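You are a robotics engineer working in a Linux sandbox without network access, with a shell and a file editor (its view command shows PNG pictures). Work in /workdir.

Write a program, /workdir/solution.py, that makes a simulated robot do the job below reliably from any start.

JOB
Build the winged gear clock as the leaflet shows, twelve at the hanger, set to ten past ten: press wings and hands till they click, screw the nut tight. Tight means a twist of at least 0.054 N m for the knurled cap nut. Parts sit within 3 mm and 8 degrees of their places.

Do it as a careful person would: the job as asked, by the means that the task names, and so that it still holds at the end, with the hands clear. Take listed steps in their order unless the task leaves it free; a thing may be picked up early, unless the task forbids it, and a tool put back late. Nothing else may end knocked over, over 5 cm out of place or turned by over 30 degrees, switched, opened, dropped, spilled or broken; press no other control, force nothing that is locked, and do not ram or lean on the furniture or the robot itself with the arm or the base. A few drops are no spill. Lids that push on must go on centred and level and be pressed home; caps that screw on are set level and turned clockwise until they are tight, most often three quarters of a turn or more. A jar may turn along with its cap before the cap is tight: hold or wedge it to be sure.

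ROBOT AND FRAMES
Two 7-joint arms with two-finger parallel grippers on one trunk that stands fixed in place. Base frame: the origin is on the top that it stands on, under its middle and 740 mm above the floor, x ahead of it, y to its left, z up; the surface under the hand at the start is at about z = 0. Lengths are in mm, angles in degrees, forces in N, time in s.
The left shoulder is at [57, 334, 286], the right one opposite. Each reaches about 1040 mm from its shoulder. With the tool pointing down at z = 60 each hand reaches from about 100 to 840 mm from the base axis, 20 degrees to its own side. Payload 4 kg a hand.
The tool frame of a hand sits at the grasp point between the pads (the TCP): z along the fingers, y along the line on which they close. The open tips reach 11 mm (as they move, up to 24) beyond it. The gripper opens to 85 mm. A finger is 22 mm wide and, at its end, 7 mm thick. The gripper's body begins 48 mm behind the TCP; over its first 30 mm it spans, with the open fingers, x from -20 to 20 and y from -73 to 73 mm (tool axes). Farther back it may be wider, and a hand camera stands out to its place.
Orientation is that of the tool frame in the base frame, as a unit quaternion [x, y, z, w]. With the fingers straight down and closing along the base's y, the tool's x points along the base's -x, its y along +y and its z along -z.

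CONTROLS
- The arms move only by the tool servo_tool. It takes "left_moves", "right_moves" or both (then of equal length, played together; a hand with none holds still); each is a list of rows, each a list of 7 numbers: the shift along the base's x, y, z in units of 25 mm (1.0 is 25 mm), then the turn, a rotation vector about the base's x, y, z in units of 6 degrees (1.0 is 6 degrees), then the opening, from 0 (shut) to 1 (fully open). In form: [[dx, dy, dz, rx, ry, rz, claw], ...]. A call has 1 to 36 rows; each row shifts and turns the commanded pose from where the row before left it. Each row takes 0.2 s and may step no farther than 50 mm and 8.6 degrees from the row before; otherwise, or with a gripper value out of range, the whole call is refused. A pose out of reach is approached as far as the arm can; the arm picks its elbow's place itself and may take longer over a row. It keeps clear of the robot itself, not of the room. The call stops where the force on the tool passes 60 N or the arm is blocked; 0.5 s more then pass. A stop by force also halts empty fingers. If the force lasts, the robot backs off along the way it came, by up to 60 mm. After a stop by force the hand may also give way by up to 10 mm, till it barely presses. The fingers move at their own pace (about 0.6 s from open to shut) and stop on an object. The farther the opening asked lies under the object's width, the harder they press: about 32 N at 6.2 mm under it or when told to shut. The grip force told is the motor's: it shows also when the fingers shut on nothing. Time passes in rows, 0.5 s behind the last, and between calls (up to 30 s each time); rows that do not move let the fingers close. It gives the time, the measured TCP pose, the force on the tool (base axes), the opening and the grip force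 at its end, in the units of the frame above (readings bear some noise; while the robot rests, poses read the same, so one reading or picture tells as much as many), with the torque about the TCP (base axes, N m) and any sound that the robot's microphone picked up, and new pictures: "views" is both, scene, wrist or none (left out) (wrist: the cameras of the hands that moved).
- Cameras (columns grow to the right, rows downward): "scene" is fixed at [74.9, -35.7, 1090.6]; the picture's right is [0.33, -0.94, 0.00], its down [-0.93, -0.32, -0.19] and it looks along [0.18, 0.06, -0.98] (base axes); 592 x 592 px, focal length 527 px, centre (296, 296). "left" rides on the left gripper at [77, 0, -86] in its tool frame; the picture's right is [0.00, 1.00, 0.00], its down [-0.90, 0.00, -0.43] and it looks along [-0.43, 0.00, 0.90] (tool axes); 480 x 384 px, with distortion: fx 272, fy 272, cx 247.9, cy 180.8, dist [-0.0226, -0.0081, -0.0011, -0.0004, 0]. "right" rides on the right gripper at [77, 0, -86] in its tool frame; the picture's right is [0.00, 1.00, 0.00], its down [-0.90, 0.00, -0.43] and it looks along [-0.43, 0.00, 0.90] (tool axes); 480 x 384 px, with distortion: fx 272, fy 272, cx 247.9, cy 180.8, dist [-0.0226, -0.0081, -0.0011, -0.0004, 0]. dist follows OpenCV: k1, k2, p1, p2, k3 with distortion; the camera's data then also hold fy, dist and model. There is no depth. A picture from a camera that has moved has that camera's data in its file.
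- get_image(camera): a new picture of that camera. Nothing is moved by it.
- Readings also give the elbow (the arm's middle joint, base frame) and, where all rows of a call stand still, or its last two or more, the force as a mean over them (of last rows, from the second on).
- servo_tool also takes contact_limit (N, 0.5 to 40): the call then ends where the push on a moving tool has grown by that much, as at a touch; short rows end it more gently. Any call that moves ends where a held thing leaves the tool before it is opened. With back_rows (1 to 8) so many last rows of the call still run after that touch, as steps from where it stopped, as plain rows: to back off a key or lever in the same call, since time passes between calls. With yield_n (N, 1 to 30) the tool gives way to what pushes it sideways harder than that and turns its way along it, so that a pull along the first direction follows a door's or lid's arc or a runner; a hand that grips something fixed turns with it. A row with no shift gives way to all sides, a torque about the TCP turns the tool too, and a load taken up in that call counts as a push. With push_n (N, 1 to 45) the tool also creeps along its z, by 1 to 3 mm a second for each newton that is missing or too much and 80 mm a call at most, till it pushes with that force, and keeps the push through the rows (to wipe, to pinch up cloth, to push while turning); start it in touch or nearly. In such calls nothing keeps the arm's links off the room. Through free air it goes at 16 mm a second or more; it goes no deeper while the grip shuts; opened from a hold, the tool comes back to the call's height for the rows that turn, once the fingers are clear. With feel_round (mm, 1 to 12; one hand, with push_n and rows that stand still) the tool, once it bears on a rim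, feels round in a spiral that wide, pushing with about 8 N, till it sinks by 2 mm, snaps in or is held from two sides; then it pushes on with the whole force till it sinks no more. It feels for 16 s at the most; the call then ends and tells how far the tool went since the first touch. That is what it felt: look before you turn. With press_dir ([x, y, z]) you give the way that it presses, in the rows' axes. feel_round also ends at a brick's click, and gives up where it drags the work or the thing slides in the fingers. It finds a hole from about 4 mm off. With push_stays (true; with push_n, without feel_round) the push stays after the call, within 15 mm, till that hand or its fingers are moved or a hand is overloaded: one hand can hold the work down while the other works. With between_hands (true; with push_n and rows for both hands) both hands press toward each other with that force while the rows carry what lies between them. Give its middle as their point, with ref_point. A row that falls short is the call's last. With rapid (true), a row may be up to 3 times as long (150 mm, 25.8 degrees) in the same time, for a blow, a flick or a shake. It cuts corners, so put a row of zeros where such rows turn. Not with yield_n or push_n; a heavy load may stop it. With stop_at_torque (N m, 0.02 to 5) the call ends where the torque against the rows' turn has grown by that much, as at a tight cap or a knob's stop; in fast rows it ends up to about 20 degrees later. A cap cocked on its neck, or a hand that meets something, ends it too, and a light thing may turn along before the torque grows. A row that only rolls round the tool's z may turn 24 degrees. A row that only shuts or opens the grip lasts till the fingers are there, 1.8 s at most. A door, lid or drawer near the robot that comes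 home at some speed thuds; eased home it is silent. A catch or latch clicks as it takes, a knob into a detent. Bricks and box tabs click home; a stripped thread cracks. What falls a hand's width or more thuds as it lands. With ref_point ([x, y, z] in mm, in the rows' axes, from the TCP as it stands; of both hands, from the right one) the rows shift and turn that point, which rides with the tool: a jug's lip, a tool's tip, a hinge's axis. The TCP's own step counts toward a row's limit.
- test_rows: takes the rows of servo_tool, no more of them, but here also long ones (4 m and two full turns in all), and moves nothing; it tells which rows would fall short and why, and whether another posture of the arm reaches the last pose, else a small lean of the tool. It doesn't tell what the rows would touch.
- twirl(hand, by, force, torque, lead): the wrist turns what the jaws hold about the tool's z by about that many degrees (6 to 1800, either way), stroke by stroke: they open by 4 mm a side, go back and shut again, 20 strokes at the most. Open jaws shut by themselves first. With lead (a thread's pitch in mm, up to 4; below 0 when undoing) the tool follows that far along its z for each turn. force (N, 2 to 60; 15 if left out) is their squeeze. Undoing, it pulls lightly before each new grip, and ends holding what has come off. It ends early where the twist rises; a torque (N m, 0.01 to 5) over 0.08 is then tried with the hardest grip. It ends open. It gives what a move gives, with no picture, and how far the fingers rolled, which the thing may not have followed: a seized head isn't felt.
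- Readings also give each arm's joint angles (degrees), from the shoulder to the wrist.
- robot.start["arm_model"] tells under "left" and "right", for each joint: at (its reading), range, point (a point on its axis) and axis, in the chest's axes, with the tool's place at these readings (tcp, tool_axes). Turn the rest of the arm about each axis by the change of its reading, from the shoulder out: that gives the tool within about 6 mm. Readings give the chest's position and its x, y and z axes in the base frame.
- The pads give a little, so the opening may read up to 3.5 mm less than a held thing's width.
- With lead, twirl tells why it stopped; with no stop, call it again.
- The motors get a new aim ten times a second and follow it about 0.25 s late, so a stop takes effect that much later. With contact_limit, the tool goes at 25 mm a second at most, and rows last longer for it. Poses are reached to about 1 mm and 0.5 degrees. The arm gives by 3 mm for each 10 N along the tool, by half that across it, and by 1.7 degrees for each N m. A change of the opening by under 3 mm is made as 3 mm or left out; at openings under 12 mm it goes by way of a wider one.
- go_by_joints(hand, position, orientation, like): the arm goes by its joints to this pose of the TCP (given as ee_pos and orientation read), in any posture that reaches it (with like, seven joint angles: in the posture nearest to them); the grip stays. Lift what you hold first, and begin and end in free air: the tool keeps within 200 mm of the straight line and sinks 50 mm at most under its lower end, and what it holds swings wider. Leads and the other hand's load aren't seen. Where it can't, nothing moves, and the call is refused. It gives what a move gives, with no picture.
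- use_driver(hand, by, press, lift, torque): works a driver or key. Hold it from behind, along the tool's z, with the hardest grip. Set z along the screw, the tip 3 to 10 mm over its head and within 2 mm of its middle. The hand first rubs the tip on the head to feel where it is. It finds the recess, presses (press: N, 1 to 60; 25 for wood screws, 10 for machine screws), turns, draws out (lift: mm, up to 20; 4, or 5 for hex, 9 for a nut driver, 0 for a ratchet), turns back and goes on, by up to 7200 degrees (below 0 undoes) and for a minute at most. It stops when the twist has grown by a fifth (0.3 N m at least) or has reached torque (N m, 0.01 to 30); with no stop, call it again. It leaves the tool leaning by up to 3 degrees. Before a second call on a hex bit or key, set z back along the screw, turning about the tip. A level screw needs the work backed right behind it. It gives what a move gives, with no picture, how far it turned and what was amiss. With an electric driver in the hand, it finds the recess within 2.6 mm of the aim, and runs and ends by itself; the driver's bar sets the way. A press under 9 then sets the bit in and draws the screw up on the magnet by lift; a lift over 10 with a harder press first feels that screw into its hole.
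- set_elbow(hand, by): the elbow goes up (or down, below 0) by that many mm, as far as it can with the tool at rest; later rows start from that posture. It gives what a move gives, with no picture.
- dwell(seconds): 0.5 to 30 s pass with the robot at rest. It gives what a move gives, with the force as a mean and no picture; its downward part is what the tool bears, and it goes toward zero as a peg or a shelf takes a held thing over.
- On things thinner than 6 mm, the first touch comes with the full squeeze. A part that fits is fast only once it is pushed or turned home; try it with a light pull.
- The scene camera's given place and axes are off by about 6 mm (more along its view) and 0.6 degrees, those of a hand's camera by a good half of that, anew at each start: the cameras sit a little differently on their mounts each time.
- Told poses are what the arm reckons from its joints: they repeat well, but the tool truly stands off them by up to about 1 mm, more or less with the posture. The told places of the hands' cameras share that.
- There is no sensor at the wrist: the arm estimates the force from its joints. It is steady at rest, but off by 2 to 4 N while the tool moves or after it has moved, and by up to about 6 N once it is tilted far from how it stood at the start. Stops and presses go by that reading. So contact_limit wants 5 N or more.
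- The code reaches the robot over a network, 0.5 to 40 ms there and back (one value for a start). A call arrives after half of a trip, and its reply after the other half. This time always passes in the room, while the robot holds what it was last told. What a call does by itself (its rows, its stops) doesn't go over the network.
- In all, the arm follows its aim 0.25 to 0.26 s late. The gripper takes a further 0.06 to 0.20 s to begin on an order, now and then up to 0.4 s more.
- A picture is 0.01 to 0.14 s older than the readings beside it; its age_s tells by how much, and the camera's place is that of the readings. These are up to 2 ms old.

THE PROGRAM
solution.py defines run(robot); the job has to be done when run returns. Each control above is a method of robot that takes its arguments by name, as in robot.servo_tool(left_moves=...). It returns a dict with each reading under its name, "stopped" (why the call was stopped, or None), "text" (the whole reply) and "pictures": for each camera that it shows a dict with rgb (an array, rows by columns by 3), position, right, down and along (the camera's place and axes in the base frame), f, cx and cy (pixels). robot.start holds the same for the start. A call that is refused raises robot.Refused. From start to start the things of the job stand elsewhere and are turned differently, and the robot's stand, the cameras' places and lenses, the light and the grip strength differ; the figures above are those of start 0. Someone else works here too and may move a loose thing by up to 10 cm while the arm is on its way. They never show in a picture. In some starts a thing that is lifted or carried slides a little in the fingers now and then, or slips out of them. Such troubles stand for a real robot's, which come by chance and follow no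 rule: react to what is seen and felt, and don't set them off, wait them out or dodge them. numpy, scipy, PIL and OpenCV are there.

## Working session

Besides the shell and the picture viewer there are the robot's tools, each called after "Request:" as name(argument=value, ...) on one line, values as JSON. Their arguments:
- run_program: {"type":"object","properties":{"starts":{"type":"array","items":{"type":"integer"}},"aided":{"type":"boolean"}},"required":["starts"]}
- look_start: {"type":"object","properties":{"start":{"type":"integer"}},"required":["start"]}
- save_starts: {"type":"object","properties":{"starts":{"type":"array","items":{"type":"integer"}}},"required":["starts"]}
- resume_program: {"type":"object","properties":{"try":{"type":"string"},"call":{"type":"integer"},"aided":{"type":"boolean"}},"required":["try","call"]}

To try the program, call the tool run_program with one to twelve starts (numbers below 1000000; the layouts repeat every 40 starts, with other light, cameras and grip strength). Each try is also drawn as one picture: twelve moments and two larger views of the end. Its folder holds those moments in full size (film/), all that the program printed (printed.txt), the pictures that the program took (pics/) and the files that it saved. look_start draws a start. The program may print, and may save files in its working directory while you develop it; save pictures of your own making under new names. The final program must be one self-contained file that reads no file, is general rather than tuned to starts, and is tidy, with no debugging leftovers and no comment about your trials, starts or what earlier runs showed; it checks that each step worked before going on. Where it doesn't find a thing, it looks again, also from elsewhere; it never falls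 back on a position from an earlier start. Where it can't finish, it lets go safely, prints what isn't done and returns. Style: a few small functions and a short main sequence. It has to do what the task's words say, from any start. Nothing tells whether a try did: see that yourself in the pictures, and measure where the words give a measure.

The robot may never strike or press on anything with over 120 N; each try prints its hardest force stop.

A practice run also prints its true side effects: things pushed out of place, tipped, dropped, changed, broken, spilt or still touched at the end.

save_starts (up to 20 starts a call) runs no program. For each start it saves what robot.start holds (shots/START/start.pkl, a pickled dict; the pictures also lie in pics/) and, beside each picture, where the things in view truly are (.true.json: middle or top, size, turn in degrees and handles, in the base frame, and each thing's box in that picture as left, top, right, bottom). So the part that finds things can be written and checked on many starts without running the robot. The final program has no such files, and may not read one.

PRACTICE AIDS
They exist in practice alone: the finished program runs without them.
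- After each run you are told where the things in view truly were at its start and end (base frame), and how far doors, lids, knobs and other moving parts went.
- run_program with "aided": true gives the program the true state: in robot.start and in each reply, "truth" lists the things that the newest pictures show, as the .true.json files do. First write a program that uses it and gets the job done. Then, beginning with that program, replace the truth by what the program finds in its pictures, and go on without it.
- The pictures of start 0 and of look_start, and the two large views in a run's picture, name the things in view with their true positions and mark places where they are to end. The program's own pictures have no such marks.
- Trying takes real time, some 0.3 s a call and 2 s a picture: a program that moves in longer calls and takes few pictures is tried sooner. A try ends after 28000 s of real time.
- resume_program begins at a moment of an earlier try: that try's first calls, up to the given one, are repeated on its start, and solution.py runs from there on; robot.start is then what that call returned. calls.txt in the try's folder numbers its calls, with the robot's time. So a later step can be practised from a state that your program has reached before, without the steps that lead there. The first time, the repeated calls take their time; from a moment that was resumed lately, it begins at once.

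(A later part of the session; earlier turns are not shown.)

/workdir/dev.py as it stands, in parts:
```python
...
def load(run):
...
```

```bash
cd /workdir; cat src/f_bench.py
```

```text
# ---------------------------------------------------------------- the bench

class Bench:
    """The arms, what they have seen of the things before them, and where they can go."""

    def __init__(self, robot):
        self.robot, self.arms = robot, [Arm(robot, "left"), Arm(robot, "right")]
        self.parts = make_parts()
        self.ring = next(part for part in self.parts if part.kind == "ring")
        self.plaque, self.leaflet, self.boards = make_plaque(self.parts), make_leaflet(), [make_board(), make_board()]

    def things(self, *but):
        return [thing for thing in (self.plaque, self.leaflet, *self.boards, *self.parts)
                if thing.pose is not None and thing not in but]

    def loose(self):
        return [part for part in self.parts if not part.seated]

    def missing(self):
        return [part for part in self.parts if part.pose is None]

    def relief(self, *but):
        disc = grid(70, 70, 2)[length(grid(70, 70, 2)) < 70]
        robot = [raised(disc + at, 500) for at in [(0, 0)] + [arm.shoulder[:2] for arm in self.arms]]
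        return Relief([apply(thing.pose, thing.top) for thing in self.things(*but)] + robot)

    def other(self, arm):
        return self.arms[arm is self.arms[0]]

    def use(self, arm):
        """Makes way for the arm."""
        other, self.arm = self.other(arm), arm
        if length(origin(other.aim) - origin(other.park)) > 10:
            other.travel(other.park)
        return arm

    def hush(self):
        for arm in self.arms:
            arm.sounds = ""

    def clicked(self):
        return any("snap" in arm.sounds for arm in self.arms)

    def let_go(self, part):
        """Lowers what the hand still holds till it touches, opens the hand and lifts it clear."""
        arm = self.arm
        arm.aim = arm.pose
        if arm.holding and arm.width > 5:
            arm.feel(moved(arm.aim, -apply(arm.aim, arm.load)[:, 2].min() * UP))
        arm.move(opening=max(arm.width, part.handle.width + PLAY))
        arm.load = FINGER_TIPS
        arm.move(arm.aloft(arm.aim))

    def stand_back(self):
        for arm in self.arm, self.other(self.arm):
            with contextlib.suppress(Setback, self.robot.Refused):
                arm.travel(arm.park)

    def awkwardness(self, arm, poses):
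        """A cost for tool poses that strain the arm, slant, or come near the other hand or the wall."""
        wrist = origin(poses) - HAND * poses[..., :3, 2]
        wall = max(self.arms[0].shoulder[1] + 95, *(board.pose[1, 3] + 260 for board in self.boards))
        cost = arm.strain(poses) + (tilt_of(poses @ DOWN) / 30) ** 2
        cost += (np.maximum(wrist[..., 1] + 50, poses[..., 1, 3] + 100) - wall).clip(0) / 8
        return np.where(length((wrist - origin(self.other(arm).park))[..., :2]) > 170, cost, np.inf)

    def hindrance(self, arm, poses, room, relief):
        """A cost for tool poses near things; infinite where the way up from them is out of reach."""
        way_up = moved(poses, np.multiply.outer(np.outer((0.5, 1), (SWING_HEIGHT - poses[:, 2, 3]).clip(0)), UP))
        return np.where(np.isfinite(arm.strain(way_up)).all(0), room.crowding(poses, relief), np.inf)

    def best_pose(self, poses, costs, room, arms=None, but=()):
        """The arm, and the one of the tool poses, that cost least."""
        relief, choices = self.relief(*but), []
        for arm in arms or self.arms:
            rough = costs + self.awkwardness(arm, poses) + 0.5 * (arm is not self.arm) + RANDOM.uniform(0, 0.1, len(poses))
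            choices.append((*cheapest(rough, lambda some: self.hindrance(arm, poses[some], room, relief)), arm))
        cost, index, arm = min(choices, key=lambda choice: choice[0])
        if cost == np.inf:
            raise Setback("the place is out of reach")
        return self.use(arm), poses[index]

    # ------------------------------------------------------------ looking

    def look(self, target, distance, count=2, arm=None, along=None):
        """Views of the target by one arm, each from another side; the first looks along that direction, if it can."""
        yaw, pitch, roll, farther = combinations(range(0, 360, 15), (0, 12, -12, 24, -24), (0, 15, -15, 28, -28), (1, 1.2, 1.5))
        poses = spin(yaw) @ spin(pitch, 1) @ spin(roll, 0) @ DOWN
        sights = (poses @ CAMERA)[:, :3, 2]
        poses = moved(poses, target - (distance * farther)[:, None] * sights - origin(poses @ CAMERA))
        costs = (np.abs(pitch) + np.abs(roll)) / 20 + 6 * (farther - 1) + 20 * (poses[:, 2, 3] < 70)
        wish, views = 0 if along is None else 6 * (1 - sights @ along), []
        for _ in range(count):
            arm, pose = self.best_pose(poses, costs + wish, Room(JAWS + 20, JAWS - 20), arm and [arm])
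            arm.travel(pose, None if arm.holding else JAWS)
            views.append(arm.view())
            costs, wish = costs + 10 * ramp(sights @ views[-1].pose[:3, 2], 0.87, 0.95), 0
        return views

    def prepare(self):
        """Brings the arms into their posture, adjusts the cameras and finds all things."""
        for arm in self.arms:
            arm.move(moved(arm.aim, (min(0, 380 - arm.aim[0, 3]), 0, 400 - arm.aim[2, 3])))
        for arm in reversed(self.arms):
            arm.swing(arm.park)
        views = self.survey()
        for arm in reversed(self.arms):
            views += self.adjust(arm)
        self.sift(views, [np.zeros(3)])

    def sweep(self, shift):
        """Views of the whole table from high up."""
        views = []
        for arm, (outer, inner) in zip(self.arms, ((330, 40), (-560, -260))):
            for x, y, pitch in (310, outer, 0), (440, outer, 12), (440, inner, 12), (310, inner, 0):
                self.use(arm).travel(frame((x, y + shift, 260)) @ spin(180) @ spin(pitch, 1) @ DOWN)
                views.append(arm.view())
        return views

    def survey(self):
        """Finds the plaque, the boards and the leaflet, and returns the views."""
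        views = []
        for shift in 0, -80:
            views += self.sweep(shift)
            self.plaque.pose, score = find_plaque(self.plaque, views, (100, -420), (500, 320))
            scores, seeds = [score], strewn((200, -700, 0, 60), (450, 600, 0, 120), 60000)
            for thing in self.boards:
                thing.pose, score = search(thing, views, seeds, FLAT * 4, 2)
                scores, seeds = scores + [score], seeds[length(origin(seeds) - origin(thing.pose)) > 250]
            seeds = strewn((500, -450, 0, -110), (720, 350, 0, -70), 40000)
            self.leaflet.pose, score = search(self.leaflet, views, seeds, FLAT * 4, 2)
            if min(scores + [score]) > 0.25:
                return views
        raise Setback("the plaque, the boards and the leaflet are not all in sight")

    def adjust(self, arm):
        """Learns how the arm's camera sits, and returns the views that this took."""
        for _ in range(3):
            arm.mount = np.eye(4)
            views = self.look(origin(self.plaque.pose) + 20 * UP, 215, 4, arm)
            self.plaque.pose, _ = find_plaque(self.plaque, views[-2:], *self.around_plaque())
            calibrate(arm, self.plaque, views)
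            if min(match(self.plaque.edges, self.plaque.pose[None], [view])[0] for view in views) > 0.35:
                return views
        raise Setback("the camera could not be adjusted")

    def around_plaque(self):
        return origin(self.plaque.pose)[:2] - 130, origin(self.plaque.pose)[:2] + 130

    def see_plaque(self, views):
        """Follows the plaque and what is on it in the views, or else from higher up; tells whether the views showed it."""
        plaque, last = self.plaque, self.plaque.pose
        plaque.edges = np.vstack([plaque_edges()] + [placed(part.edges[::3], inv(last) @ part.pose) if part.seated else part.socket
                                                     for part in self.parts])
        pose, score = track_plaque(plaque, [view.without(set(self.loose()) - set(self.missing())) for view in views])
        stayed = found = score > 0.2 and length(origin(pose - last)) < 7 and abs(yaw_of(inv(last) @ pose)) < 5
        for distance in 260, 350:
            if not found:
                pose, score = find_plaque(plaque, self.look(origin(last), distance, 2, self.arm), *self.around_plaque())
                found = score > 0.22
        if not found:
            raise Setback("the plaque is not in sight")
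        plaque.pose = pose
        for part in self.parts:
            if part.seated:
                part.pose = pose @ inv(last) @ part.pose
        return stayed

    def recognise(self, views, spot):
        """Works out which small parts lie at the spot, and how."""
        support, sightings = self.relief(self.leaflet, *self.loose()), []
        for part in self.loose():
            if part.colour:
                here = part.pose is not None and length((part.place - spot)[:2]) < part.size + 5
                pose, score = fit_lying(part, views, part.place if here else spot, support)
                part.pose = None if here else part.pose
                score -= 0.05 * sum(length(apply(pose, [part.middle])[0] - miss) < 8 for miss in part.misses)
                if (part.pose is None or score > part.score - 0.05) and is_whole(part, pose, views):
                    sightings.append((score + 0.05 * (part.pose is None), score, part, pose))
        for _, score, part, pose in sorted(sightings, key=lambda sighting: -sighting[0]):
            taken = cKDTree(np.vstack([apply(other.pose, other.points) for other in self.things(part)]) * (1, 1, 0.5))
            shared = (taken.query(apply(pose, part.points) * (1, 1, 0.5))[0] < 4).mean()
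            if score > 0.18 + 0.15 * shared:
                part.pose, part.score = pose, score

    def see_ring(self, views, low, high):
        views = [view.without(self.things(self.ring)) for view in views]
        pose, score = fit_ring(self.ring, views, strewn((*low, 0, 0), (*high, 20, 360), 16000))
        self.ring.pose = pose if score > 0.24 else None

    def sift(self, views, tried):
        """Takes a close look at what the views show besides the known things, until no part is missing."""
        low, high = (100, min(board.pose[1, 3] for board in self.boards) - 220), (600, 700)
        if self.ring.pose is None:
            self.see_ring(views, low, high)
        for _ in range(4 + 2 * len(self.missing())):
            spots = np.vstack([view.without(self.things()).spots() for view in views])
            spots = spots[((spots[:, :2] > low) & (spots[:, :2] < high)).all(1)]
            spots[:, 3] -= 0.1 * ramp(spots[:, 0], 480, 540) + 0.2 * (cKDTree(tried).query(spots[:, :3])[0] < 20)
            if not any(part.colour for part in self.missing()) or spots[:, 3].max(initial=0) < 0.26:
                return
            tried.append(spots[spots[:, 3].argmax(), :3])
            try:
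                self.recognise(self.look(tried[-1], 175), tried[-1])
            except Setback:
                continue

    def hunt(self, part, near):
        """Looks for a missing part near a place first, and then all over the table."""
        tried = [np.zeros(3)]
        ys = [board.pose[1, 3] for board in self.boards]
        places = [near, *(board.place for board in self.boards), self.plaque.place]
        for place in places + list(combinations((230, 430), np.linspace(min(ys) - 80, max(ys) + 80, 5), 0).T):
            if part.pose is None:
                self.sift(self.look(place * (1, 1, 0), 270), tried)
        if part.pose is None:
            raise Setback("it is not in sight")

    def confirm(self, part, arm):
        """Looks closely at where the part was last seen, and returns the views."""
        place = part.place
        views = self.look(place, 175 if part.colour else 250, 2, arm)
        for way in (1, -1) if tilt_of(part.pose) > 45 else ():
            views += self.look(place, 160, 1, self.arm, unit(way * part.pose[:3, 2] - UP))
        if part is self.ring:
            self.see_ring(views, place[:2] - 30, place[:2] + 30)
        else:
            self.recognise(views, place)
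        if part.pose is None:
            self.hunt(part, place)
            raise Setback("it lay elsewhere")
        return views

    def misfit(self, part, views):
        """The part's pose in the frame of its seat, or None if it does not show there."""
        seat = self.plaque.pose @ part.seat
        if part is self.ring:
            pose, score = fit_ring(part, views, seat @ strewn((-3, -3, 0, 0), (3, 3, 2, 360), 2000))
        else:
            seeds = seat @ strewn((-2, -2, -5 * (part.kind == "nut"), 0), (2, 2, 3, 360), 8000)
            pose, score = search(part, views, seeds, FREE * 0.7, 1, part.colour)
        return inv(seat) @ pose if score > 0.15 and is_whole(part, pose, views) else None

    # ------------------------------------------------------------ planning

    def free_spots(self, part):
        """A few level, empty spots between the boards; best those that both arms reach."""
        relief, box = self.relief(part), np.ones((2 * int(max(part.size + 8, 32)),) * 2)
        ys = sorted(board.pose[1, 3] for board in self.boards)
        spots = combinations(np.arange(180, 460, 10), np.arange(ys[0], ys[1], 10), 0).T
        high, low = (extreme(relief.heights, box)[relief.cells(spots)] for extreme in (cv2.dilate, cv2.erode))
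        spots[:, 2] = high
        costs = high - low + high / 20 + length(spots - (330, 0, 0)) / 200 + RANDOM.uniform(0, 0.2, len(spots))
        for arm in self.arms:
            costs += 4 * ramp(np.abs(length(spots[:, :2] - arm.shoulder[:2]) - 480), 140, 260)
        chosen = []
        for _ in range(3):
            chosen.append(spots[costs.argmin()])
            costs += 100 * (length(spots - chosen[-1]) < 60)
        return np.array(chosen)

    def best_move(self, part, arm, grasps, costs, to_seat, held=False):
        """The cheapest way to take the part and put it on its seat or on a free spot: cost, grasp and the part's last pose."""
        room, relief = Room(part.handle.width + PLAY, part.handle.width + 2), self.relief(part)

        def rough(poses):
            clear = relief.gap(apply(poses, room.tips)).min(-1) > 1
            return np.where(clear & (poses[..., 2, 2] < -0.4), self.awkwardness(arm, poses), np.inf)

        def rest(some):
            picking = 0 if held else self.hindrance(arm, part.pose @ grasps[some % len(grasps)], room, relief)
            return picking + self.hindrance(arm, ends[some], room, relief)

        if not held:
            costs = costs + rough(part.pose @ grasps) + RANDOM.uniform(0, 0.2, len(grasps))
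            best = np.argsort(costs)[:5000]
            grasps, costs = grasps[best], costs[best]
        ends, tolls = seat_poses(self.plaque, part, grasps) if to_seat else stand_poses(self.free_spots(part), part, grasps)
        totals, ends = (costs + tolls + rough(ends)).ravel(), ends.reshape(-1, 4, 4)
        cost, index = cheapest(totals, rest)
        grasp = grasps[index % len(grasps)]
        return cost, grasp, ends[index] @ inv(grasp)

    def plan(self, part):
        """The arm (None if neither can), the grasp, and the part's pose on the plaque (None if it must be set down first)."""
        part.handle, best = part.rim if tilt_of(part.pose) > 100 else part.hub, (np.inf, None, None, None)
        for to_seat, toll in (True, 0), (False, 7):
            for arm in self.arm, self.other(self.arm):
                if best[0] > toll + 2:
                    cost, grasp, end = self.best_move(part, arm, *list_grasps(part, part.handle), to_seat)
                    move = cost + toll + 0.7 * (arm is not self.arm), arm, grasp, inv(self.plaque.pose) @ end if to_seat else None
                    best = min(best, move, key=lambda move: move[0])
        return best[1:]
```

```bash
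cd /workdir; cat src/g_main.py; cat hooks.py extra.py mk.sh cond.sh sab.py dev.py ed.py
```

```text
# ---------------------------------------------------------------- handling the parts

TRIES = 12
NUT_TORQUE = 0.09


def check_grip(arm, part):
    if abs(arm.width - part.handle.width + 0.5) > 3:
        raise Setback("it is not in the fingers")


def drag(bench, part):
    """Pulls a part that is hard to take toward open ground, with the shut finger tips on its highest point."""
    points, away = apply(part.pose, part.points), part.place - bench.plaque.place
    tops = points[points[:, 2] > points[:, 2].max() - 1]
    top = tops[length(tops - tops.mean(0)).argmin()]
    way = unit((away if length(away) < 150 else bench.free_spots(part)[0] - part.place) * (1, 1, 0))
    shift, yaw = combinations((0, 6, 10), range(0, 360, 15))
    poses = frame(top + finger_drop(0) * UP) @ spin(yaw) @ frame(np.outer(shift, (1, 0, 0))) @ DOWN
    arm, pose = bench.best_pose(poses, shift / 5, Room(0, 0), but=[part])
    arm.travel(moved(pose, 15 * UP), 0)
    arm.feel(moved(pose, -5 * UP))
    arm.feel(moved(arm.aim, 35 * way), 15)
    arm.rise(30)
    part.pose = moved(part.pose, 20 * way)


def take(bench, part):
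    """Shuts the fingers on the part; returns the grasp, and the seat if the grasp suits one."""
    views = bench.confirm(part, bench.plan(part)[0])
    arm, grasp, seat = bench.plan(part)
    if arm is None:
        drag(bench, part)
        raise Setback("there was no way to take it")
    across = (part.pose @ grasp)[:3, 1]
    back = unit(UP - across[2] * across)
    bench.use(arm).travel(moved(part.pose @ grasp, 50 * back), part.handle.width + PLAY)
    view = arm.view()
    if match(part.edges, part.pose[None], [view], 1, part.colour)[0] < 0.1:
        raise Setback("it has been moved")
    part.pose, _ = search(part, views + [view], part.pose[None], 0.6 * FLAT + (0, 0, 0.6, 0, 0, 0), 0, part.colour)
    arm.reach(moved(part.pose @ grasp, 35 * back))
    short = arm.feel(part.pose @ grasp, 8)
    if short > 2.5:
        part.bumps += 1
        if part.bumps % 2 == 0:
            drag(bench, part)
        raise Setback("the fingers met something")
    arm.move(moved(arm.aim, (short > 0) * back), opening=0)
    if arm.width < 3:
        part.misses.append(part.place)
    check_grip(arm, part)
    arm.load = np.vstack([FINGER_TIPS, apply(inv(grasp), part.corners)])
    return grasp, seat


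def release(arm, part):
    arm.move(opening=part.handle.width + PLAY)
    arm.load = FINGER_TIPS
    arm.move(moved(arm.aim, -8 * arm.aim[:3, 2]), moved(arm.aim, 40 * UP - 8 * arm.aim[:3, 2]))


def set_down(bench, part, grasp, came_from):
    """Stands the held part on a free spot, from where it can be taken in a better way.
    A part that leans is let go on the move, so that it topples onto its foot."""
    arm = bench.arm
    cost, _, spot = bench.best_move(part, arm, grasp[None], 0, False, held=True)
    part.pose = spot if cost < np.inf else came_from
    arm.travel(moved(part.pose @ grasp, 30 * UP))
    arm.feel(moved(part.pose @ grasp, -6 * UP))
    over = -part.pose[:3, 2] * (1, 1, 0) * (cost < np.inf)
    arm.move(moved(arm.aim, 4 * over))
    arm.move(moved(arm.aim, 4 * over), moved(arm.aim, 10 * over), moved(arm.aim, 14 * over), opening=part.handle.width + PLAY)
    release(arm, part)


def line_up(bench, part, planned, seat):
    """Brings the held part just over its seat, steering by the hand's camera; returns the tool's pose with the part seated."""
    arm, grasp, seen = bench.arm, planned, 0
    for _ in range(6):
        end = bench.plaque.pose @ seat @ grasp
        above = moved(end, (part.sink + 6) * UP)
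        if seen:
            arm.feel(moved(above, (arm.aim[2, 3] - above[2, 3]).clip(0) * UP), 8)
            arm.feel(above, 8)
        else:
            arm.travel(arm.aloft(end))
        if seen == 2:
            return end
        check_grip(arm, part)
        view = arm.view()
        grasp, _ = fit_held(part, planned, view)
        part.pose = arm.pose @ inv(grasp)
        seen = seen + 1 if bench.see_plaque([view]) else 0
        if tilt_of(grasp @ inv(planned)) > 20 or not seen and arm.strain(bench.plaque.pose @ seat @ grasp) == np.inf:
            raise Setback("its seat is out of reach with this grasp")
    raise Setback("it could not be lined up")


def put_on(bench, part, grasp, seat):
    """Lowers the held part onto its pin, feeling round for that if need be, and pushes on what is to click."""
    arm = bench.arm
    for _ in range(3):
        end = line_up(bench, part, grasp, seat)
        down = end[2, 3] + min(5, 0.55 * part.sink)
        arm.feel(moved(end, -3 * UP))
        if arm.pose[2, 3] > down and not bench.clicked():
            check_grip(arm, part)
            arm.push(10, feel_round=3.5)
        if arm.pose[2, 3] < down or bench.clicked():
            if part.clicks and not bench.clicked():
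                arm.push(16)
            part.pose, part.seated, part.fast = bench.plaque.pose @ seat, True, bench.clicked()
            return release(arm, part)
    raise Setback("it did not go onto its pin")


def carry(bench, part):
    """Brings the part to its seat, or a step nearer to that."""
    grasp, seat = take(bench, part)
    arm, came_from = bench.arm, part.pose
    try:
        arm.rise(20)
        check_grip(arm, part)
        if seat is not None:
            return put_on(bench, part, grasp, seat)
    except Setback as setback:
        print(f"{part.name}: {setback}")
    if arm.width > 5:
        return set_down(bench, part, grasp, came_from)
    place, part.pose = origin(arm.pose), bench.plaque.pose @ part.seat
    bench.let_go(part)
    part.seated = length((place - origin(part.pose))[:2]) < 15
    if not part.seated:
        part.pose = None
        bench.hunt(part, place)


def hover(bench, part, tools, costs, opening):
    """Brings a hand over the seated part; returns the one of the tool poses (in the seat's frame) that it chose."""
    arm, pose = bench.best_pose(moved(bench.plaque.pose @ part.seat @ tools, 2 * UP), costs, Room(opening + 6, 16), but=[part])
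    local = inv(bench.plaque.pose) @ moved(pose, -2 * UP)
    arm.travel(moved(pose, (110 - pose[2, 3]) * UP), opening)
    if not bench.see_plaque([arm.view()]):
        raise Setback("the plaque has been moved")
    pose = bench.plaque.pose @ local
    arm.reach(moved(pose, (105 - pose[2, 3]) * UP))
    return pose


def press(bench, part):
    """Presses the hub home with the finger tips, either side of the arbor for a hand, till it clicks."""
    opening = 9 * (part.kind == "hand")
    yaw, lean = combinations(range(0, 360, 15), (0, 10, -10, 20, -20))
    tips = frame(np.c_[10 * np.sign(lean), 0 * lean, 0 * lean - finger_drop(opening)])
    pose = hover(bench, part, frame(part.hub.height * UP) @ spin(yaw) @ spin(lean, 1) @ DOWN @ tips, np.abs(lean) / 5, opening)
    arm = bench.arm
    if arm.feel(moved(pose, -2 * UP)) > 10:
        raise Setback("the fingers met something")
    for force in 20, 32, 45:
        if not bench.clicked():
            arm.push(force)
    part.fast = bench.clicked()
    arm.rise(40)


def screw(bench, part):
    """Turns the nut down its thread till it is tight."""
    yaw = np.arange(0, 360, 15)
    pose = hover(bench, part, frame((4 + finger_drop(part.hub.width)) * UP) @ spin(yaw) @ DOWN, 0, part.hub.width + PLAY)
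    arm = bench.arm
    if arm.feel(pose, 8) > 2:
        raise Setback("the fingers met something")
    arm.move(opening=0)
    check_grip(arm, part)
    arm.push(8)
    part.fast = any(arm.twirl(1080, NUT_TORQUE) for _ in range(4)) and arm.twirl(180, NUT_TORQUE)
    arm.rise(40)


def turn_true(bench, part, misfit):
    """Turns a seated part by its hub to where it should point."""
    seat, arm = bench.plaque.pose @ part.seat, bench.arm
    for arm in arm, bench.other(arm):
        cost, grasp, _ = bench.best_move(part, arm, *list_grasps(part, part.hub), True)
        if cost < np.inf:
            start = seat @ frame(misfit[2, 3] * UP) @ spin(yaw_of(misfit)) @ grasp
            bench.use(arm).travel(moved(start, 40 * UP), part.hub.width + PLAY)
            if arm.feel(start, 8) < 2.5:
                arm.move(opening=0)
                arm.move(*(seat @ spin(-yaw_of(misfit) * share) @ inv(seat) @ arm.aim for share in np.arange(1, 9) / 8))
            return release(arm, part)
    raise Setback("there is no way to take it")


def inspect(bench, part):
    """Looks at how the part sits and sets that right where it can; tells whether it sat as it should."""
    views = bench.look(origin(bench.plaque.pose @ part.seat), 190 if part.colour else 250)
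    if not bench.see_plaque(views):
        return False
    misfit = bench.misfit(part, views)
    if misfit is not None:
        part.pose = bench.plaque.pose @ part.seat @ misfit
    if part.fast and (part.kind != "nut" or misfit is not None and misfit[2, 3] < -1.8):
        return True
    aside, tilt, high = (3.3, 12, 6) if part.clicks else (2.2, 7, 3)
    if misfit is None or length(origin(misfit)[:2]) > aside or tilt_of(misfit) > tilt or misfit[2, 3] > high:
        part.seated = part.fast
        raise Setback("it is not on its seat")
    if part.symmetry == 1 and abs(yaw_of(misfit)) > 4:
        turn_true(bench, part, misfit)
    elif part.clicks:
        press(bench, part)
    elif part.kind == "nut":
        screw(bench, part)
    else:
        return True
    return False


def install(bench, part):
    """Gets the part onto its seat and makes it fast; tells whether that worked."""
    bench.hush()
    for _ in range(TRIES):
        try:
            if part.pose is None:
                bench.hunt(part, bench.plaque.place)
            if not part.seated:
                carry(bench, part)
            if part.seated and any(inspect(bench, part) for _ in range(3)):
                return True
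        except (Setback, bench.robot.Refused) as setback:
            print(f"{part.name}: {setback}")
            bench.let_go(part)
    return False


def run(robot):
    bench = Bench(robot)
    left = list(bench.parts)
    try:
        bench.prepare()
        while left and install(bench, left[0]):
            left.pop(0)
    except (Setback, robot.Refused) as setback:
        print(setback)
    bench.stand_back()
    print("Not done: " + ", ".join(part.name for part in left) if left else "The clock is built.")


# ================================================================ practice logging
import pickle, time, traceback, types
np.set_printoptions(precision=1, suppress=True, linewidth=200)
NAME={'brass gear':'large brass gear','black gear':'small black gear','cap nut':'knurled cap nut'}
OFF={'left wing':(25,-17),'right wing':(-25,-17),'hour hand':(0,-18.5),'minute hand':(0,-29.5)}
LOG=[]; TRUTH={}; STATE=types.SimpleNamespace(tag='',t=0,calls=0,bench=None,depth=0,drift=0)
def say(*a): print('%4d %5.0f'%(STATE.calls,STATE.t),' '*STATE.depth,*a)
def perr(p,P):
    t=TRUTH.get(NAME.get(p.name,p.name)); o=OFF.get(p.name,(0,0))
    if t is None or P is None: return ''
    return 'err %s t%.0f/%d y%.0f'%(apply(P,[[-o[0],-o[1],p.hub.height/2]])[0]-t['centre'],tilt_of(P),t['tilt'],wrap(yaw_of(P)-t['yaw'],360/p.symmetry)*(t['tilt']<60 and 'cap' not in p.name))
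class Spy:
    def __init__(self,robot): self.r=robot; self.start=robot.start; self.Refused=robot.Refused
    def __getattr__(self,name):
        def call(**k):
            STATE.calls+=1
            try: r=getattr(self.r,name)(**k)
            except self.Refused as e: say('REFUSED',name,str(e)[:200]); raise
            STATE.t=r.get('time_s',STATE.t)
            if name=='get_image':
                TRUTH.update({t['name']:t for t in r.get('truth',[])}); B=STATE.bench; A=B.arms[k['camera']=='right']
                pic=dict(r['pictures'][A.side]); pic['rgb']=cv2.imencode('.png',pic['rgb'])[1]
                LOG.append(dict(name=STATE.tag,side=A.side,pic=pic,pose=A.pose,width=A.width,truth=r.get('truth',[]),call=STATE.calls,
                                poses={t.name:t.pose for t in B.things()},seated=[p.name for p in B.parts if p.seated]))
            if r.get('heard'): say('HEARD',r['heard'])
            if r.get('stopped') and 'as was asked' not in r['stopped'] and name!='twirl' and 'feel_round' not in k: say('STOPPED',name,r['stopped'][:160])
            if name=='twirl': say('twirl',r['stopped'],[l for l in r['text'].split('\n') if l.startswith(('fingers','strokes'))],r[k['hand']+'_ee_pos'])
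            return r
        return call
def wrapf(owner,name,before=None,after=None):
    g=globals(); old=g[name] if owner is None else getattr(owner,name)
    def new(*a,**k):
        tag=STATE.tag
        if before: STATE.tag=tag+'/'+name; m=before(*a,**k); say(name,m) if m is not None else 0; STATE.depth+=1
        try: r=old(*a,**k)
        finally:
            if before: STATE.tag=tag; STATE.depth-=1
        if after: m=after(r,*a,**k); say(name,'#%d'%(len(LOG)-1),m) if m is not None else 0
        return r
    if owner is None: g[name]=new
    else: setattr(owner,name,new)
def _init(r,b,robot): STATE.bench=b
wrapf(Bench,'__init__',None,_init)
def _inst(b,p): STATE.tag=p.name; return '=========== '+p.name
wrapf(None,'install',_inst)
for n in ('take','put_on','set_down','press','screw','turn_true','drag'): wrapf(None,n,lambda *a:'')
for n in ('line_up','inspect'): wrapf(None,n,lambda *a:None)
wrapf(Bench,'hunt',lambda b,p,n:'%s near %s'%(p.name,n))
wrapf(Bench,'confirm',lambda *a:None,lambda r,b,p,a:'%s %.2f %s tilt %.0f %s'%(b.arm.side,p.score,p.place,tilt_of(p.pose),perr(p,p.pose)))
wrapf(Bench,'adjust',lambda *a:None,lambda r,b,a:'%s %s %s %s'%(a.side,origin(a.mount),turn_of(a.mount).round(2),[round(float(match(b.plaque.edges,b.plaque.pose[None],[v])[0]),2) for v in r]))
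wrapf(Bench,'plan',None,lambda r,b,p:'NONE' if r[0] is None else '%s lean %.0f hub %s %s'%(r[0].side,lean_in(r[1]),origin(inv(r[1])@frame((0,0,p.hub.height/2))),'seat' if r[2] is not None else 'STAGE'))
_fl=fit_lying; FL=[]
def fit_lying(p,V,spot,sup):
    r=_fl(p,V,spot,sup)
    if r[1]>.12: FL.append('%s %.2f%s'%(p.name[:5],r[1],'' if is_whole(p,r[0],V) else '-'))
    return r
def _rec(r,b,V,spot): m='%s %s missing %d'%(spot.round(),FL,len(b.missing())); FL.clear(); return m
wrapf(Bench,'recognise',None,_rec)
_search=search
def search(thing,*a,**k):
    r=_search(thing,*a,**k); STATE.score=r[1]; return r
def _fp(r,b,V):
    t=TRUTH.get('clock plaque'); P=b.plaque.pose
    return '%.2f %s %.1f %s'%(STATE.score,origin(P),yaw_of(P),'' if r else 'MOVED')+(' err %s %.0f'%((apply(P,[[0,9,32]])[0]-t['centre'])[:2],wrap(yaw_of(P)-t['yaw'])) if t else '')
wrapf(Bench,'see_plaque',None,_fp)
def _tr(r,A,goal,*a,**k):
    d=np.array(A.joints)-A.posture(A.pose)[0]; off=length(origin(A.pose)-origin(A.aim)); STATE.drift=max(STATE.drift,abs(A.joints[2]))
    if abs(A.joints[2])>25 or off>2.5: return '%s JOINTS %s off %.1f at %s elbow %s'%(A.side,np.array(A.joints),off,origin(A.pose),A.last[A.side+'_elbow'])
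wrapf(Arm,'travel',None,_tr)
wrapf(Bench,'see_ring',None,lambda r,b,*a:'%.2f %s'%(STATE.score,perr(b.ring,b.ring.pose)))
def _fh(r,p,g,v):
    hub=frame(np.r_[unit(origin(g)[:2])*p.band,p.hub.height/2]); d=inv(g)@r[0]; P=v.tool@inv(r[0])
    return '%.2f hub %s turned %s w %.1f | on seat %s %.1f %s'%(r[1],origin(inv(r[0])@hub),turn_of(inv(d)),v.arm.width,origin(inv(STATE.bench.plaque.pose@p.seat)@P),wrap(yaw_of(inv(STATE.bench.plaque.pose@p.seat)@P),360/p.symmetry),perr(p,P))
wrapf(None,'fit_held',None,_fh)
wrapf(Bench,'misfit',None,lambda r,b,p,V:'%s %.2f %s'%(p.name,STATE.score,'None' if r is None else '%s tilt %.1f yaw %.1f %s'%(origin(r),tilt_of(r),wrap(yaw_of(r),360/p.symmetry),perr(p,b.plaque.pose@p.seat@r))))
def _mv(r,A,*P,**k):
    off=length(origin(A.pose)-origin(A.aim))
    if r and off>2.5 and P and len(P)==2 and P[0] is P[1]: return 'LAG %s %s'%(origin(A.pose)-origin(A.aim),[l[:200] for l in A.last['text'].split('\n') if not l.startswith(('left_','right_','chest','time_s'))])
    if 'feel_round' in k: return 'FEEL %s w %.1f'%([l[:90] for l in A.last['text'].split('\n') if 'first touch' in l or l.startswith('stopped')][:2],A.width)
    if 'contact_limit' in k or 'push_n' in k: return '%s %s off %s F %s'%(k,'' if r else 'touch',origin(A.pose)-origin(P[-1]),np.array(A.last[A.side+'_ft_force']))
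    if k.get('opening')==0: return 'shut %.1f'%A.width
def _rd(r,A,reply): A.last=reply
wrapf(Arm,'read',None,_rd); wrapf(Arm,'move',None,_mv)
_prep=Bench.prepare; _stand=stand_poses
def prepare(b):
    global stand_poses
    _prep(b); todo=SABOTAGE.get(STATE.key,())
    def flipped(spots,part,grasps):
        out=[]
        for l in -41,64:
            tools=spin(l+0*lean_in(grasps),1)@DOWN; poses=tools@inv(grasps); low=apply(poses,part.corners)[...,2].min(1)
            floor=np.minimum(low,apply(tools,[(x,0,finger_drop(part.handle.width)) for x in (-13,13)])[...,2].min(1)-1.6)
            tools=moved(tools,-np.c_[apply(poses,[part.middle])[:,0,:2],floor])
            out.append(((frame(spots)[:,None]@spin(np.arange(0,360,45))).reshape(-1,1,4,4)@tools,((180-tilt_of(poses))/20)**2+(low-floor)/4))
        return np.vstack([o[0] for o in out]),np.vstack([np.broadcast_to(o[1],o[0].shape[:2]) for o in out])
    for i in todo:
        p=b.parts[i]; STATE.tag='sabotage'; say('SABOTAGE',p.name); stand_poses=flipped; plan=b.plan
        def forced(p):
            p.handle=p.hub; r=min(((*b.best_move(p,a,*list_grasps(p,p.hub),False),a) for a in b.arms),key=lambda r:r[0]); return r[3],r[1],None
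        b.plan=forced
        try:
            g,_=take(b,p); A=b.arm; A.rise(20); c,_,E=b.best_move(p,A,g[None],0,False,held=True)
            A.travel(moved(E@g,30*UP)); A.feel(moved(E@g,-4*UP)); o=E[:3,2]*(1,1,0); A.move(moved(A.aim,6*o))
            A.move(moved(A.aim,6*o),moved(A.aim,14*o),moved(A.aim,22*o),opening=p.handle.width+PLAY); release(A,p); p.pose=E
            b.plan=plan; stand_poses=_stand; b.confirm(p,A)
        except Setback as e: say('sabotage',e); b.let_go(p)
        b.plan=plan; stand_poses=_stand
        say('SABOTAGED',p.name,TRUTH.get(NAME.get(p.name,p.name),{}).get('tilt'))
Bench.prepare=prepare
SABOTAGE={}
_run=run
def run(robot):
    t0=time.time(); STATE.key=int(abs(robot.start['pictures']['scene']['position'][0])*10)
    try: _run(Spy(robot))
    except Exception: traceback.print_exc(file=__import__('sys').stdout)
    pickle.dump(dict(log=LOG,mounts={a.side:a.mount for a in STATE.bench.arms}),open('log.pkl','wb'))
    say('drift',STATE.drift,'pictures',len(LOG),'real %.0f cpu %.0f'%(time.time()-t0,time.process_time()))
SABOTAGE={807: [0, 6], 1476: [2, 1], 1397: [4, 5], 847: [8, 9, 10]}
_install=install
def install(b,p): return _install(b,p) or True if b.parts.index(p) in SABOTAGE[STATE.key] else True
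#!/bin/bash
cd /workdir; cat src/[a-g]_*.py > solution.py; [ "$1" = clean ] || cat hooks.py extra.py >> solution.py; python -c "import solution" && wc -l solution.py
#!/bin/bash
# cond.sh RUN : events that are out of the ordinary
grep -v "travel #\|see_plaque #[0-9]* 0\.[1-9][0-9] \[[^M]*$\|fit_held\|  take $\|put_on $\|move #\|recognise\|plan #\|see_ring" /workdir/runs/$1/printed.txt | cut -c1-${2:-170}
import pickle,sys
d={}
for a in sys.argv[1:]:
    s,l=a.split(':'); d[int(abs(pickle.load(open(f'shots/{s}/start.pkl','rb'))['pictures']['scene']['position'][0])*10)]=[int(x) for x in l.split(',')]
print('SABOTAGE=%r'%d)
import pickle,glob,time,sys,types
for f in ('a_base','b_shapes','c_vision','d_arm','e_plan','f_bench'): exec(compile(open(f'/workdir/src/{f}.py').read(),f,'exec'))
from tools import sheet
np.set_printoptions(precision=2,suppress=True,linewidth=170)
RUNS=sorted(glob.glob('/workdir/runs/00[789]*'))
def load(run):
    log=pickle.load(open(run+'/log.pkl','rb'))
    arms={s:types.SimpleNamespace(mount=np.eye(4),side=s) for s in ('left','right')}
    try:
        for s,m in pickle.load(open(run+'/mounts.pkl','rb')).items(): arms[s].mount=m
    except FileNotFoundError: pass
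    T={}
    for l in log:
        A=arms[l['side']]; A.pose=l['pose']; A.width=l['width']
        l['view']=View(l['pic'],A); T.update({t['name']:t for t in l['truth']}); l['T']=dict(T)
    return log,arms
def tplaque(T): t=T['clock plaque']; return frame([*t['centre'][:2],0])@spin(t['yaw'])@frame([0,-9,0])
def draw(view,edges,pose,z=2,box=None,col=(0,0,255)):
    P=apply(pose,edges[:,:3]); eye=origin(inv(pose)@view.pose)
    a,b=[((eye-edges[:,:3])*n).sum(1)>0 for n in (edges[:,6:9],edges[:,9:12])]
    w=(a^b)+(a&b)*edges[:,12]
    uv=view.pixels(P); im=view.rgb[:,:,::-1].copy(); im=np.uint8(255*(im/255)**.75); im[view.clear==0]=im[view.clear==0]*[.85,1,0.6]+[30,0,0]
    o=np.zeros(2) if box is None else uv.mean(0)-box
    sz=(int(480*z),int(384*z)) if box is None else (int(2*box*z),)*2
    im=cv2.warpAffine(im,np.array([[z,0,-o[0]*z],[0,z,-o[1]*z]]),sz,flags=cv2.INTER_CUBIC)
    for p,k in zip((uv-o)*z,w):
        if k>0 and abs(p).max()<3000: cv2.circle(im,(int(p[0]*16),int(p[1]*16)),14,col if k==1 else (0,255,0),-1,cv2.LINE_AA,4)
    return im
NAME={'brass gear':'large brass gear','black gear':'small black gear','cap nut':'knurled cap nut'}
OFF={'left wing':(25,-17),'right wing':(-25,-17),'hour hand':(0,-18.5),'minute hand':(0,-29.5)}
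def perr(p,P,T):
    t=T[NAME.get(p.name,p.name)]; o=OFF.get(p.name,(0,0))
    return apply(P,[[-o[0],-o[1],p.hub.height/2]])[0]-t['centre'],tilt_of(P)-t['tilt'],wrap(yaw_of(P)-t['yaw'],360/p.symmetry)*(t['tilt']<60 and 'cap' not in p.name)
def flat(t): return frame([*t['centre'][:2],0])@spin(t['yaw'])
def tpose(p,T):
    t=T[NAME.get(p.name,p.name)]; o=OFF.get(p.name,(0,0))
    return frame(t['centre'])@spin(t['yaw'])@frame([o[0],o[1],-p.hub.height/2])
class Shot(dict):
    def __missing__(s,k):
        if k=='view':
            pic=dict(s['pic']); pic['rgb']=cv2.imdecode(pic['rgb'],1)
            A=types.SimpleNamespace(mount=s['mount'],side=s['side'],pose=s['pose'],width=s['width'])
            s[k]=View(pic,A); return s[k]
        raise KeyError(k)
def load2(run):
    d=pickle.load(open('/workdir/runs/'+run+'/log.pkl' if '/' not in run else run+'/log.pkl','rb')); T={}; out=[]
    for l in d['log']:
        T.update({t['name']:t for t in l['truth']}); l=Shot(l); l['T']=dict(T); l['mount']=d['mounts'][l['side']]; out.append(l)
    return out
def load1(run):
    log=pickle.load(open(run+'/log.pkl','rb')); T={}; out=[]
    try: M=pickle.load(open(run+'/mounts.pkl','rb'))
    except FileNotFoundError: M={}
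    for l in log:
        T.update({t['name']:t for t in l['truth']}); l=Shot(l); l['T']=dict(T); l['mount']=M.get(l['side'],np.eye(4))
        l['pic']=dict(l['pic']); l['pic']['rgb']=cv2.imencode('.png',l['pic']['rgb'])[1]; out.append(l)
    return out
def sub(path, *pairs):
    s=open(path).read()
    for a,b in pairs:
        if isinstance(a,tuple):
            i=s.index(a[0]); j=s.index(a[1],i+1) if a[1] else len(s); s=s[:i]+b+s[j:]
        else:
            assert s.count(a)==1,(path,a,s.count(a)); s=s.replace(a,b)
    open(path,'w').write(s)
```

```bash
cd /workdir; ls runs; ls shots | wc -l; cat > t35.py <<'E'
import json,glob,numpy as np
for s in range(40):
    f=glob.glob(f'shots/{s}/pics/*scene*.true.json')
    if not f: print(s,'none'); continue
    T=json.load(open(f[0])); T=T if isinstance(T,list) else T.get('things',T)
    if s==0: print([t['name'] for t in T]); print([t for t in T if 'leaflet' in t['name']])
    out=[]
    for t in T:
        if any(k in t['name'] for k in ('leaflet','plaque','board','pad','tray')):
            out.append('%s %s %d'%(t['name'][:12],t.get('centre',t.get('top')),t.get('yaw',0)))
    print(s,' | '.join(out))
E
python t35.py | cut -c1-260
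```

```text
002_start1
004_start0
005_start4
006_start4
007_start7
008_start0
008_start17
008_start2
008_start5
009_start13
009_start18
009_start22
009_start26
009_start37
009_start38
010_start36
011_start35
012_start35
013_start35
013_start4
013_start6
014_start16
014_start2
014_start22
014_start35
014_start4
014_start6
015_start25
015_start36
015_start4
015_start9
40
['clock plaque', 'numeral ring', 'large brass gear', 'copper gear', 'steel gear', 'verdigris gear', 'small black gear', 'hour hand', 'minute hand', 'left wing', 'right wing', 'knurled cap nut', 'clock leaflet', 'ring board', 'ledger paper pad', 'gear board']
[{'name': 'clock leaflet', 'centre': [614.0, 109.0, 133.0], 'size': [420.0, 193.0, 265.0], 'yaw': -88.0, 'tilt': 0, 'foot_top_z': [0.0, 265.0], 'box': [215, 9, 427, 206]}]
0 clock plaque [245.0, 97.0, 32.0] 28 | clock leafle [614.0, 109.0, 133.0] -88 | ring board [294.0, 370.0, 4.0] -83 | ledger paper [630.0, 560.0, 6.0] -93 | gear board [340.0, -235.0, 4.0] -90
1 clock plaque [241.0, 62.0, 32.0] 32 | clock leafle [599.0, 158.0, 133.0] -92 | gear board [340.0, -235.0, 4.0] -90 | ring board [284.0, 383.0, 4.0] -90 | floral paper [630.0, -325.0, 6.0] -88
2 clock plaque [230.0, -142.0, 32.0] 78 | clock leafle [570.0, -202.0, 133.0] -88 | floral paper [580.0, -575.0, 6.0] -88 | gear board [296.0, -472.0, 4.0] -94 | ring board [299.0, 119.0, 4.0] -94
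3 clock plaque [287.0, -235.0, 32.0] -99 | gear board [342.0, -548.0, 4.0] -89 | clock leafle [628.0, -258.0, 133.0] -90 | floral paper [630.0, -625.0, 6.0] -88 | ring board [355.0, 30.0, 4.0] -97
4 clock plaque [323.0, 76.0, 32.0] -48 | clock leafle [624.0, 102.0, 133.0] -92 | gear board [288.0, -243.0, 4.0] -88 | ring board [334.0, 383.0, 4.0] -96 | floral paper [630.0, -325.0, 6.0] -88
5 clock plaque [293.0, -238.0, 32.0] 56 | ring board [270.0, 90.0, 4.0] -91 | gear board [303.0, -527.0, 4.0] -95 | clock leafle [601.0, -209.0, 133.0] -95 | floral paper [630.0, -625.0, 6.0] -88
6 clock plaque [358.0, -233.0, 32.0] -123 | ring board [338.0, 67.0, 4.0] -77 | gear board [327.0, -537.0, 4.0] -95 | clock leafle [628.0, -210.0, 133.0] -91 | floral paper [630.0, -625.0, 6.0] -88
7 clock plaque [351.0, 99.0, 32.0] 46 | ring board [292.0, 378.0, 4.0] -85 | clock leafle [631.0, 91.0, 133.0] -91 | gear board [321.0, -187.0, 4.0] -89 | floral paper [630.0, -275.0, 6.0] -88
8 clock plaque [349.0, -256.0, 32.0] -162 | gear board [289.0, -518.0, 4.0] -83 | floral paper [630.0, -625.0, 6.0] -88 | clock leafle [619.0, -158.0, 133.0] -88 | ring board [223.0, 76.0, 4.0] -76
9 clock plaque [270.0, -248.0, 32.0] -74 | clock leafle [617.0, -172.0, 133.0] -86 | gear board [314.0, -529.0, 4.0] -100 | floral paper [630.0, -625.0, 6.0] -88 | ring board [294.0, 81.0, 4.0] -91
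10 clock plaque [300.0, -177.0, 32.0] 19 | clock leafle [567.0, -188.0, 133.0] -88 | ring board [253.0, 106.0, 4.0] -100 | floral paper [580.0, -575.0, 6.0] -88 | gear board [291.0, -485.0, 4.0] -95
11 clock plaque [355.0, -242.0, 32.0] -172 | gear board [356.0, -534.0, 4.0] -93 | clock leafle [622.0, -230.0, 133.0] -92 | floral paper [630.0, -625.0, 6.0] -88 | ring board [325.0, 62.0, 4.0] -86
12 clock plaque [259.0, 47.0, 32.0] -159 | clock leafle [616.0, 51.0, 133.0] -93 | gear board [340.0, -235.0, 4.0] -90 | ring board [320.0, 406.0, 4.0] -99 | floral paper [630.0, -325.0, 6.0] -88
13 clock plaque [255.0, 82.0, 32.0] -55 | ring board [323.0, 417.0, 4.0] -97 | clock leafle [618.0, 42.0, 133.0] -88 | gear board [321.0, -223.0, 4.0] -94 | ledger paper [630.0, 560.0, 6.0] -93
14 clock plaque [298.0, 100.0, 32.0] 80 | clock leafle [609.0, 72.0, 133.0] -86 | gear board [306.0, -239.0, 4.0] -95 | ring board [326.0, 378.0, 4.0] -100 | floral paper [630.0, -325.0, 6.0] -88
15 clock plaque [267.0, -228.0, 32.0] -160 | ring board [345.0, 44.0, 4.0] -90 | gear board [340.0, -535.0, 4.0] -90 | floral paper [630.0, -625.0, 6.0] -88 | clock leafle [619.0, -222.0, 133.0] -93
16 clock plaque [368.0, 134.0, 32.0] 174 | ring board [361.0, 383.0, 4.0] -88 | clock leafle [629.0, 76.0, 133.0] -89 | gear board [320.0, -222.0, 4.0] -94 | ledger paper [630.0, 560.0, 6.0] -93
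17 clock plaque [302.0, -238.0, 32.0] -77 | clock leafle [592.0, -134.0, 133.0] -83 | gear board [300.0, -533.0, 4.0] -84 | ring board [280.0, 53.0, 4.0] -88 | floral paper [630.0, -625.0, 6.0] -88
18 clock plaque [299.0, 61.0, 32.0] 1 | clock leafle [617.0, 40.0, 133.0] -92 | gear board [324.0, -234.0, 4.0] -92 | ring board [307.0, 322.0, 4.0] -80 | floral paper [630.0, -325.0, 6.0] -88
19 clock plaque [283.0, 92.0, 32.0] -122 | clock leafle [623.0, 68.0, 133.0] -90 | gear board [357.0, -235.0, 4.0] -84 | ring board [297.0, 394.0, 4.0] -82 | floral paper [630.0, -325.0, 6.0] -88
20 clock plaque [272.0, -252.0, 32.0] 140 | clock leafle [620.0, -202.0, 133.0] -89 | gear board [291.0, -544.0, 4.0] -96 | floral paper [630.0, -625.0, 6.0] -88 | ring board [325.0, 44.0, 4.0] -86
21 clock plaque [213.0, 113.0, 32.0] 136 | clock leafle [571.0, 103.0, 133.0] -87 | gear board [265.0, -185.0, 4.0] -92 | floral paper [580.0, -275.0, 6.0] -88 | ring board [280.0, 405.0, 4.0] -90
22 clock plaque [325.0, -273.0, 32.0] -173 | clock leafle [611.0, -216.0, 133.0] -86 | gear board [330.0, -542.0, 4.0] -96 | floral paper [630.0, -625.0, 6.0] -88 | ring board [301.0, 65.0, 4.0] -82
23 clock plaque [304.0, -241.0, 32.0] 51 | ring board [342.0, 72.0, 4.0] -89 | gear board [332.0, -548.0, 4.0] -90 | floral paper [630.0, -625.0, 6.0] -88 | clock leafle [625.0, -240.0, 133.0] -90
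24 clock plaque [200.0, -6.0, 32.0] -170 | clock leafle [578.0, -11.0, 133.0] -88 | floral paper [580.0, -425.0, 6.0] -88 | ring board [301.0, 297.0, 4.0] -81 | gear board [267.0, -347.0, 4.0] -91
25 clock plaque [360.0, -248.0, 32.0] 22 | gear board [330.0, -548.0, 4.0] -93 | floral paper [630.0, -625.0, 6.0] -88 | clock leafle [621.0, -238.0, 133.0] -89 | ring board [316.0, 59.0, 4.0] -68
26 clock plaque [354.0, -226.0, 32.0] 17 | ring board [336.0, 59.0, 4.0] -90 | gear board [304.0, -541.0, 4.0] -89 | floral paper [630.0, -625.0, 6.0] -88 | clock leafle [623.0, -255.0, 133.0] -91
27 clock plaque [242.0, -237.0, 32.0] 76 | gear board [343.0, -524.0, 4.0] -84 | clock leafle [586.0, -111.0, 133.0] -88 | ring board [246.0, 91.0, 4.0] -106 | floral paper [630.0, -625.0, 6.0] -88
28 clock plaque [300.0, 86.0, 32.0] -43 | clock leafle [607.0, 78.0, 133.0] -93 | gear board [320.0, -213.0, 4.0] -80 | ring board [316.0, 401.0, 4.0] -96
29 clock plaque [277.0, 82.0, 32.0] -42 | clock leafle [610.0, 60.0, 133.0] -88 | ring board [335.0, 374.0, 4.0] -86 | gear board [340.0, -235.0, 4.0] -90 | floral paper [630.0, -325.0, 6.0] -88
30 clock plaque [254.0, -215.0, 32.0] -177 | gear board [342.0, -525.0, 4.0] -93 | clock leafle [563.0, -182.0, 133.0] -91 | floral paper [630.0, -625.0, 6.0] -88 | ring board [282.0, 70.0, 4.0] -95
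31 clock plaque [350.0, -244.0, 32.0] -74 | clock leafle [625.0, -240.0, 133.0] -90 | ring board [339.0, 86.0, 4.0] -90 | gear board [309.0, -524.0, 4.0] -89
32 clock plaque [267.0, 89.0, 32.0] 158 | clock leafle [610.0, 58.0, 133.0] -88 | ring board [332.0, 374.0, 4.0] -88 | gear board [309.0, -230.0, 4.0] -94 | floral paper [630.0, -325.0, 6.0] -88
33 clock plaque [255.0, 165.0, 32.0] 22 | clock leafle [616.0, 117.0, 133.0] -90 | gear board [318.0, -189.0, 4.0] -98 | ring board [328.0, 446.0, 4.0] -91 | ledger paper [630.0, 610.0, 6.0] -93
34 clock plaque [268.0, 95.0, 32.0] 138 | ring board [354.0, 396.0, 4.0] -86 | clock leafle [622.0, 45.0, 133.0] -90 | gear board [348.0, -232.0, 4.0] -87 | ledger paper [630.0, 560.0, 6.0] -93
35 clock plaque [285.0, 77.0, 32.0] -136 | ring board [327.0, 415.0, 4.0] -97 | clock leafle [610.0, 94.0, 133.0] -91 | ledger paper [630.0, 560.0, 6.0] -93 | gear board [314.0, -228.0, 4.0] -86
36 clock plaque [279.0, 87.0, 32.0] -77 | gear board [299.0, -244.0, 4.0] -77 | clock leafle [611.0, 52.0, 133.0] -91 | ring board [288.0, 391.0, 4.0] -89 | floral paper [630.0, -325.0, 6.0] -88
37 clock plaque [274.0, 66.0, 32.0] 155 | ring board [346.0, 346.0, 4.0] -101 | clock leafle [623.0, 68.0, 133.0] -90 | gear board [340.0, -235.0, 4.0] -90 | floral paper [630.0, -325.0, 6.0] -88
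38 clock plaque [287.0, 50.0, 32.0] -144 | ring board [341.0, 417.0, 4.0] -82 | clock leafle [609.0, 86.0, 133.0] -90 | gear board [341.0, -232.0, 4.0] -89 | ledger paper [630.0, 560.0, 6.0] -93
39 clock plaque [257.0, 122.0, 32.0] -102 | clock leafle [574.0, 128.0, 133.0] -92 | ring board [294.0, 467.0, 4.0] -99 | gear board [277.0, -173.0, 4.0] -89 | floral paper [580.0, -275.0, 6.0] -88
```

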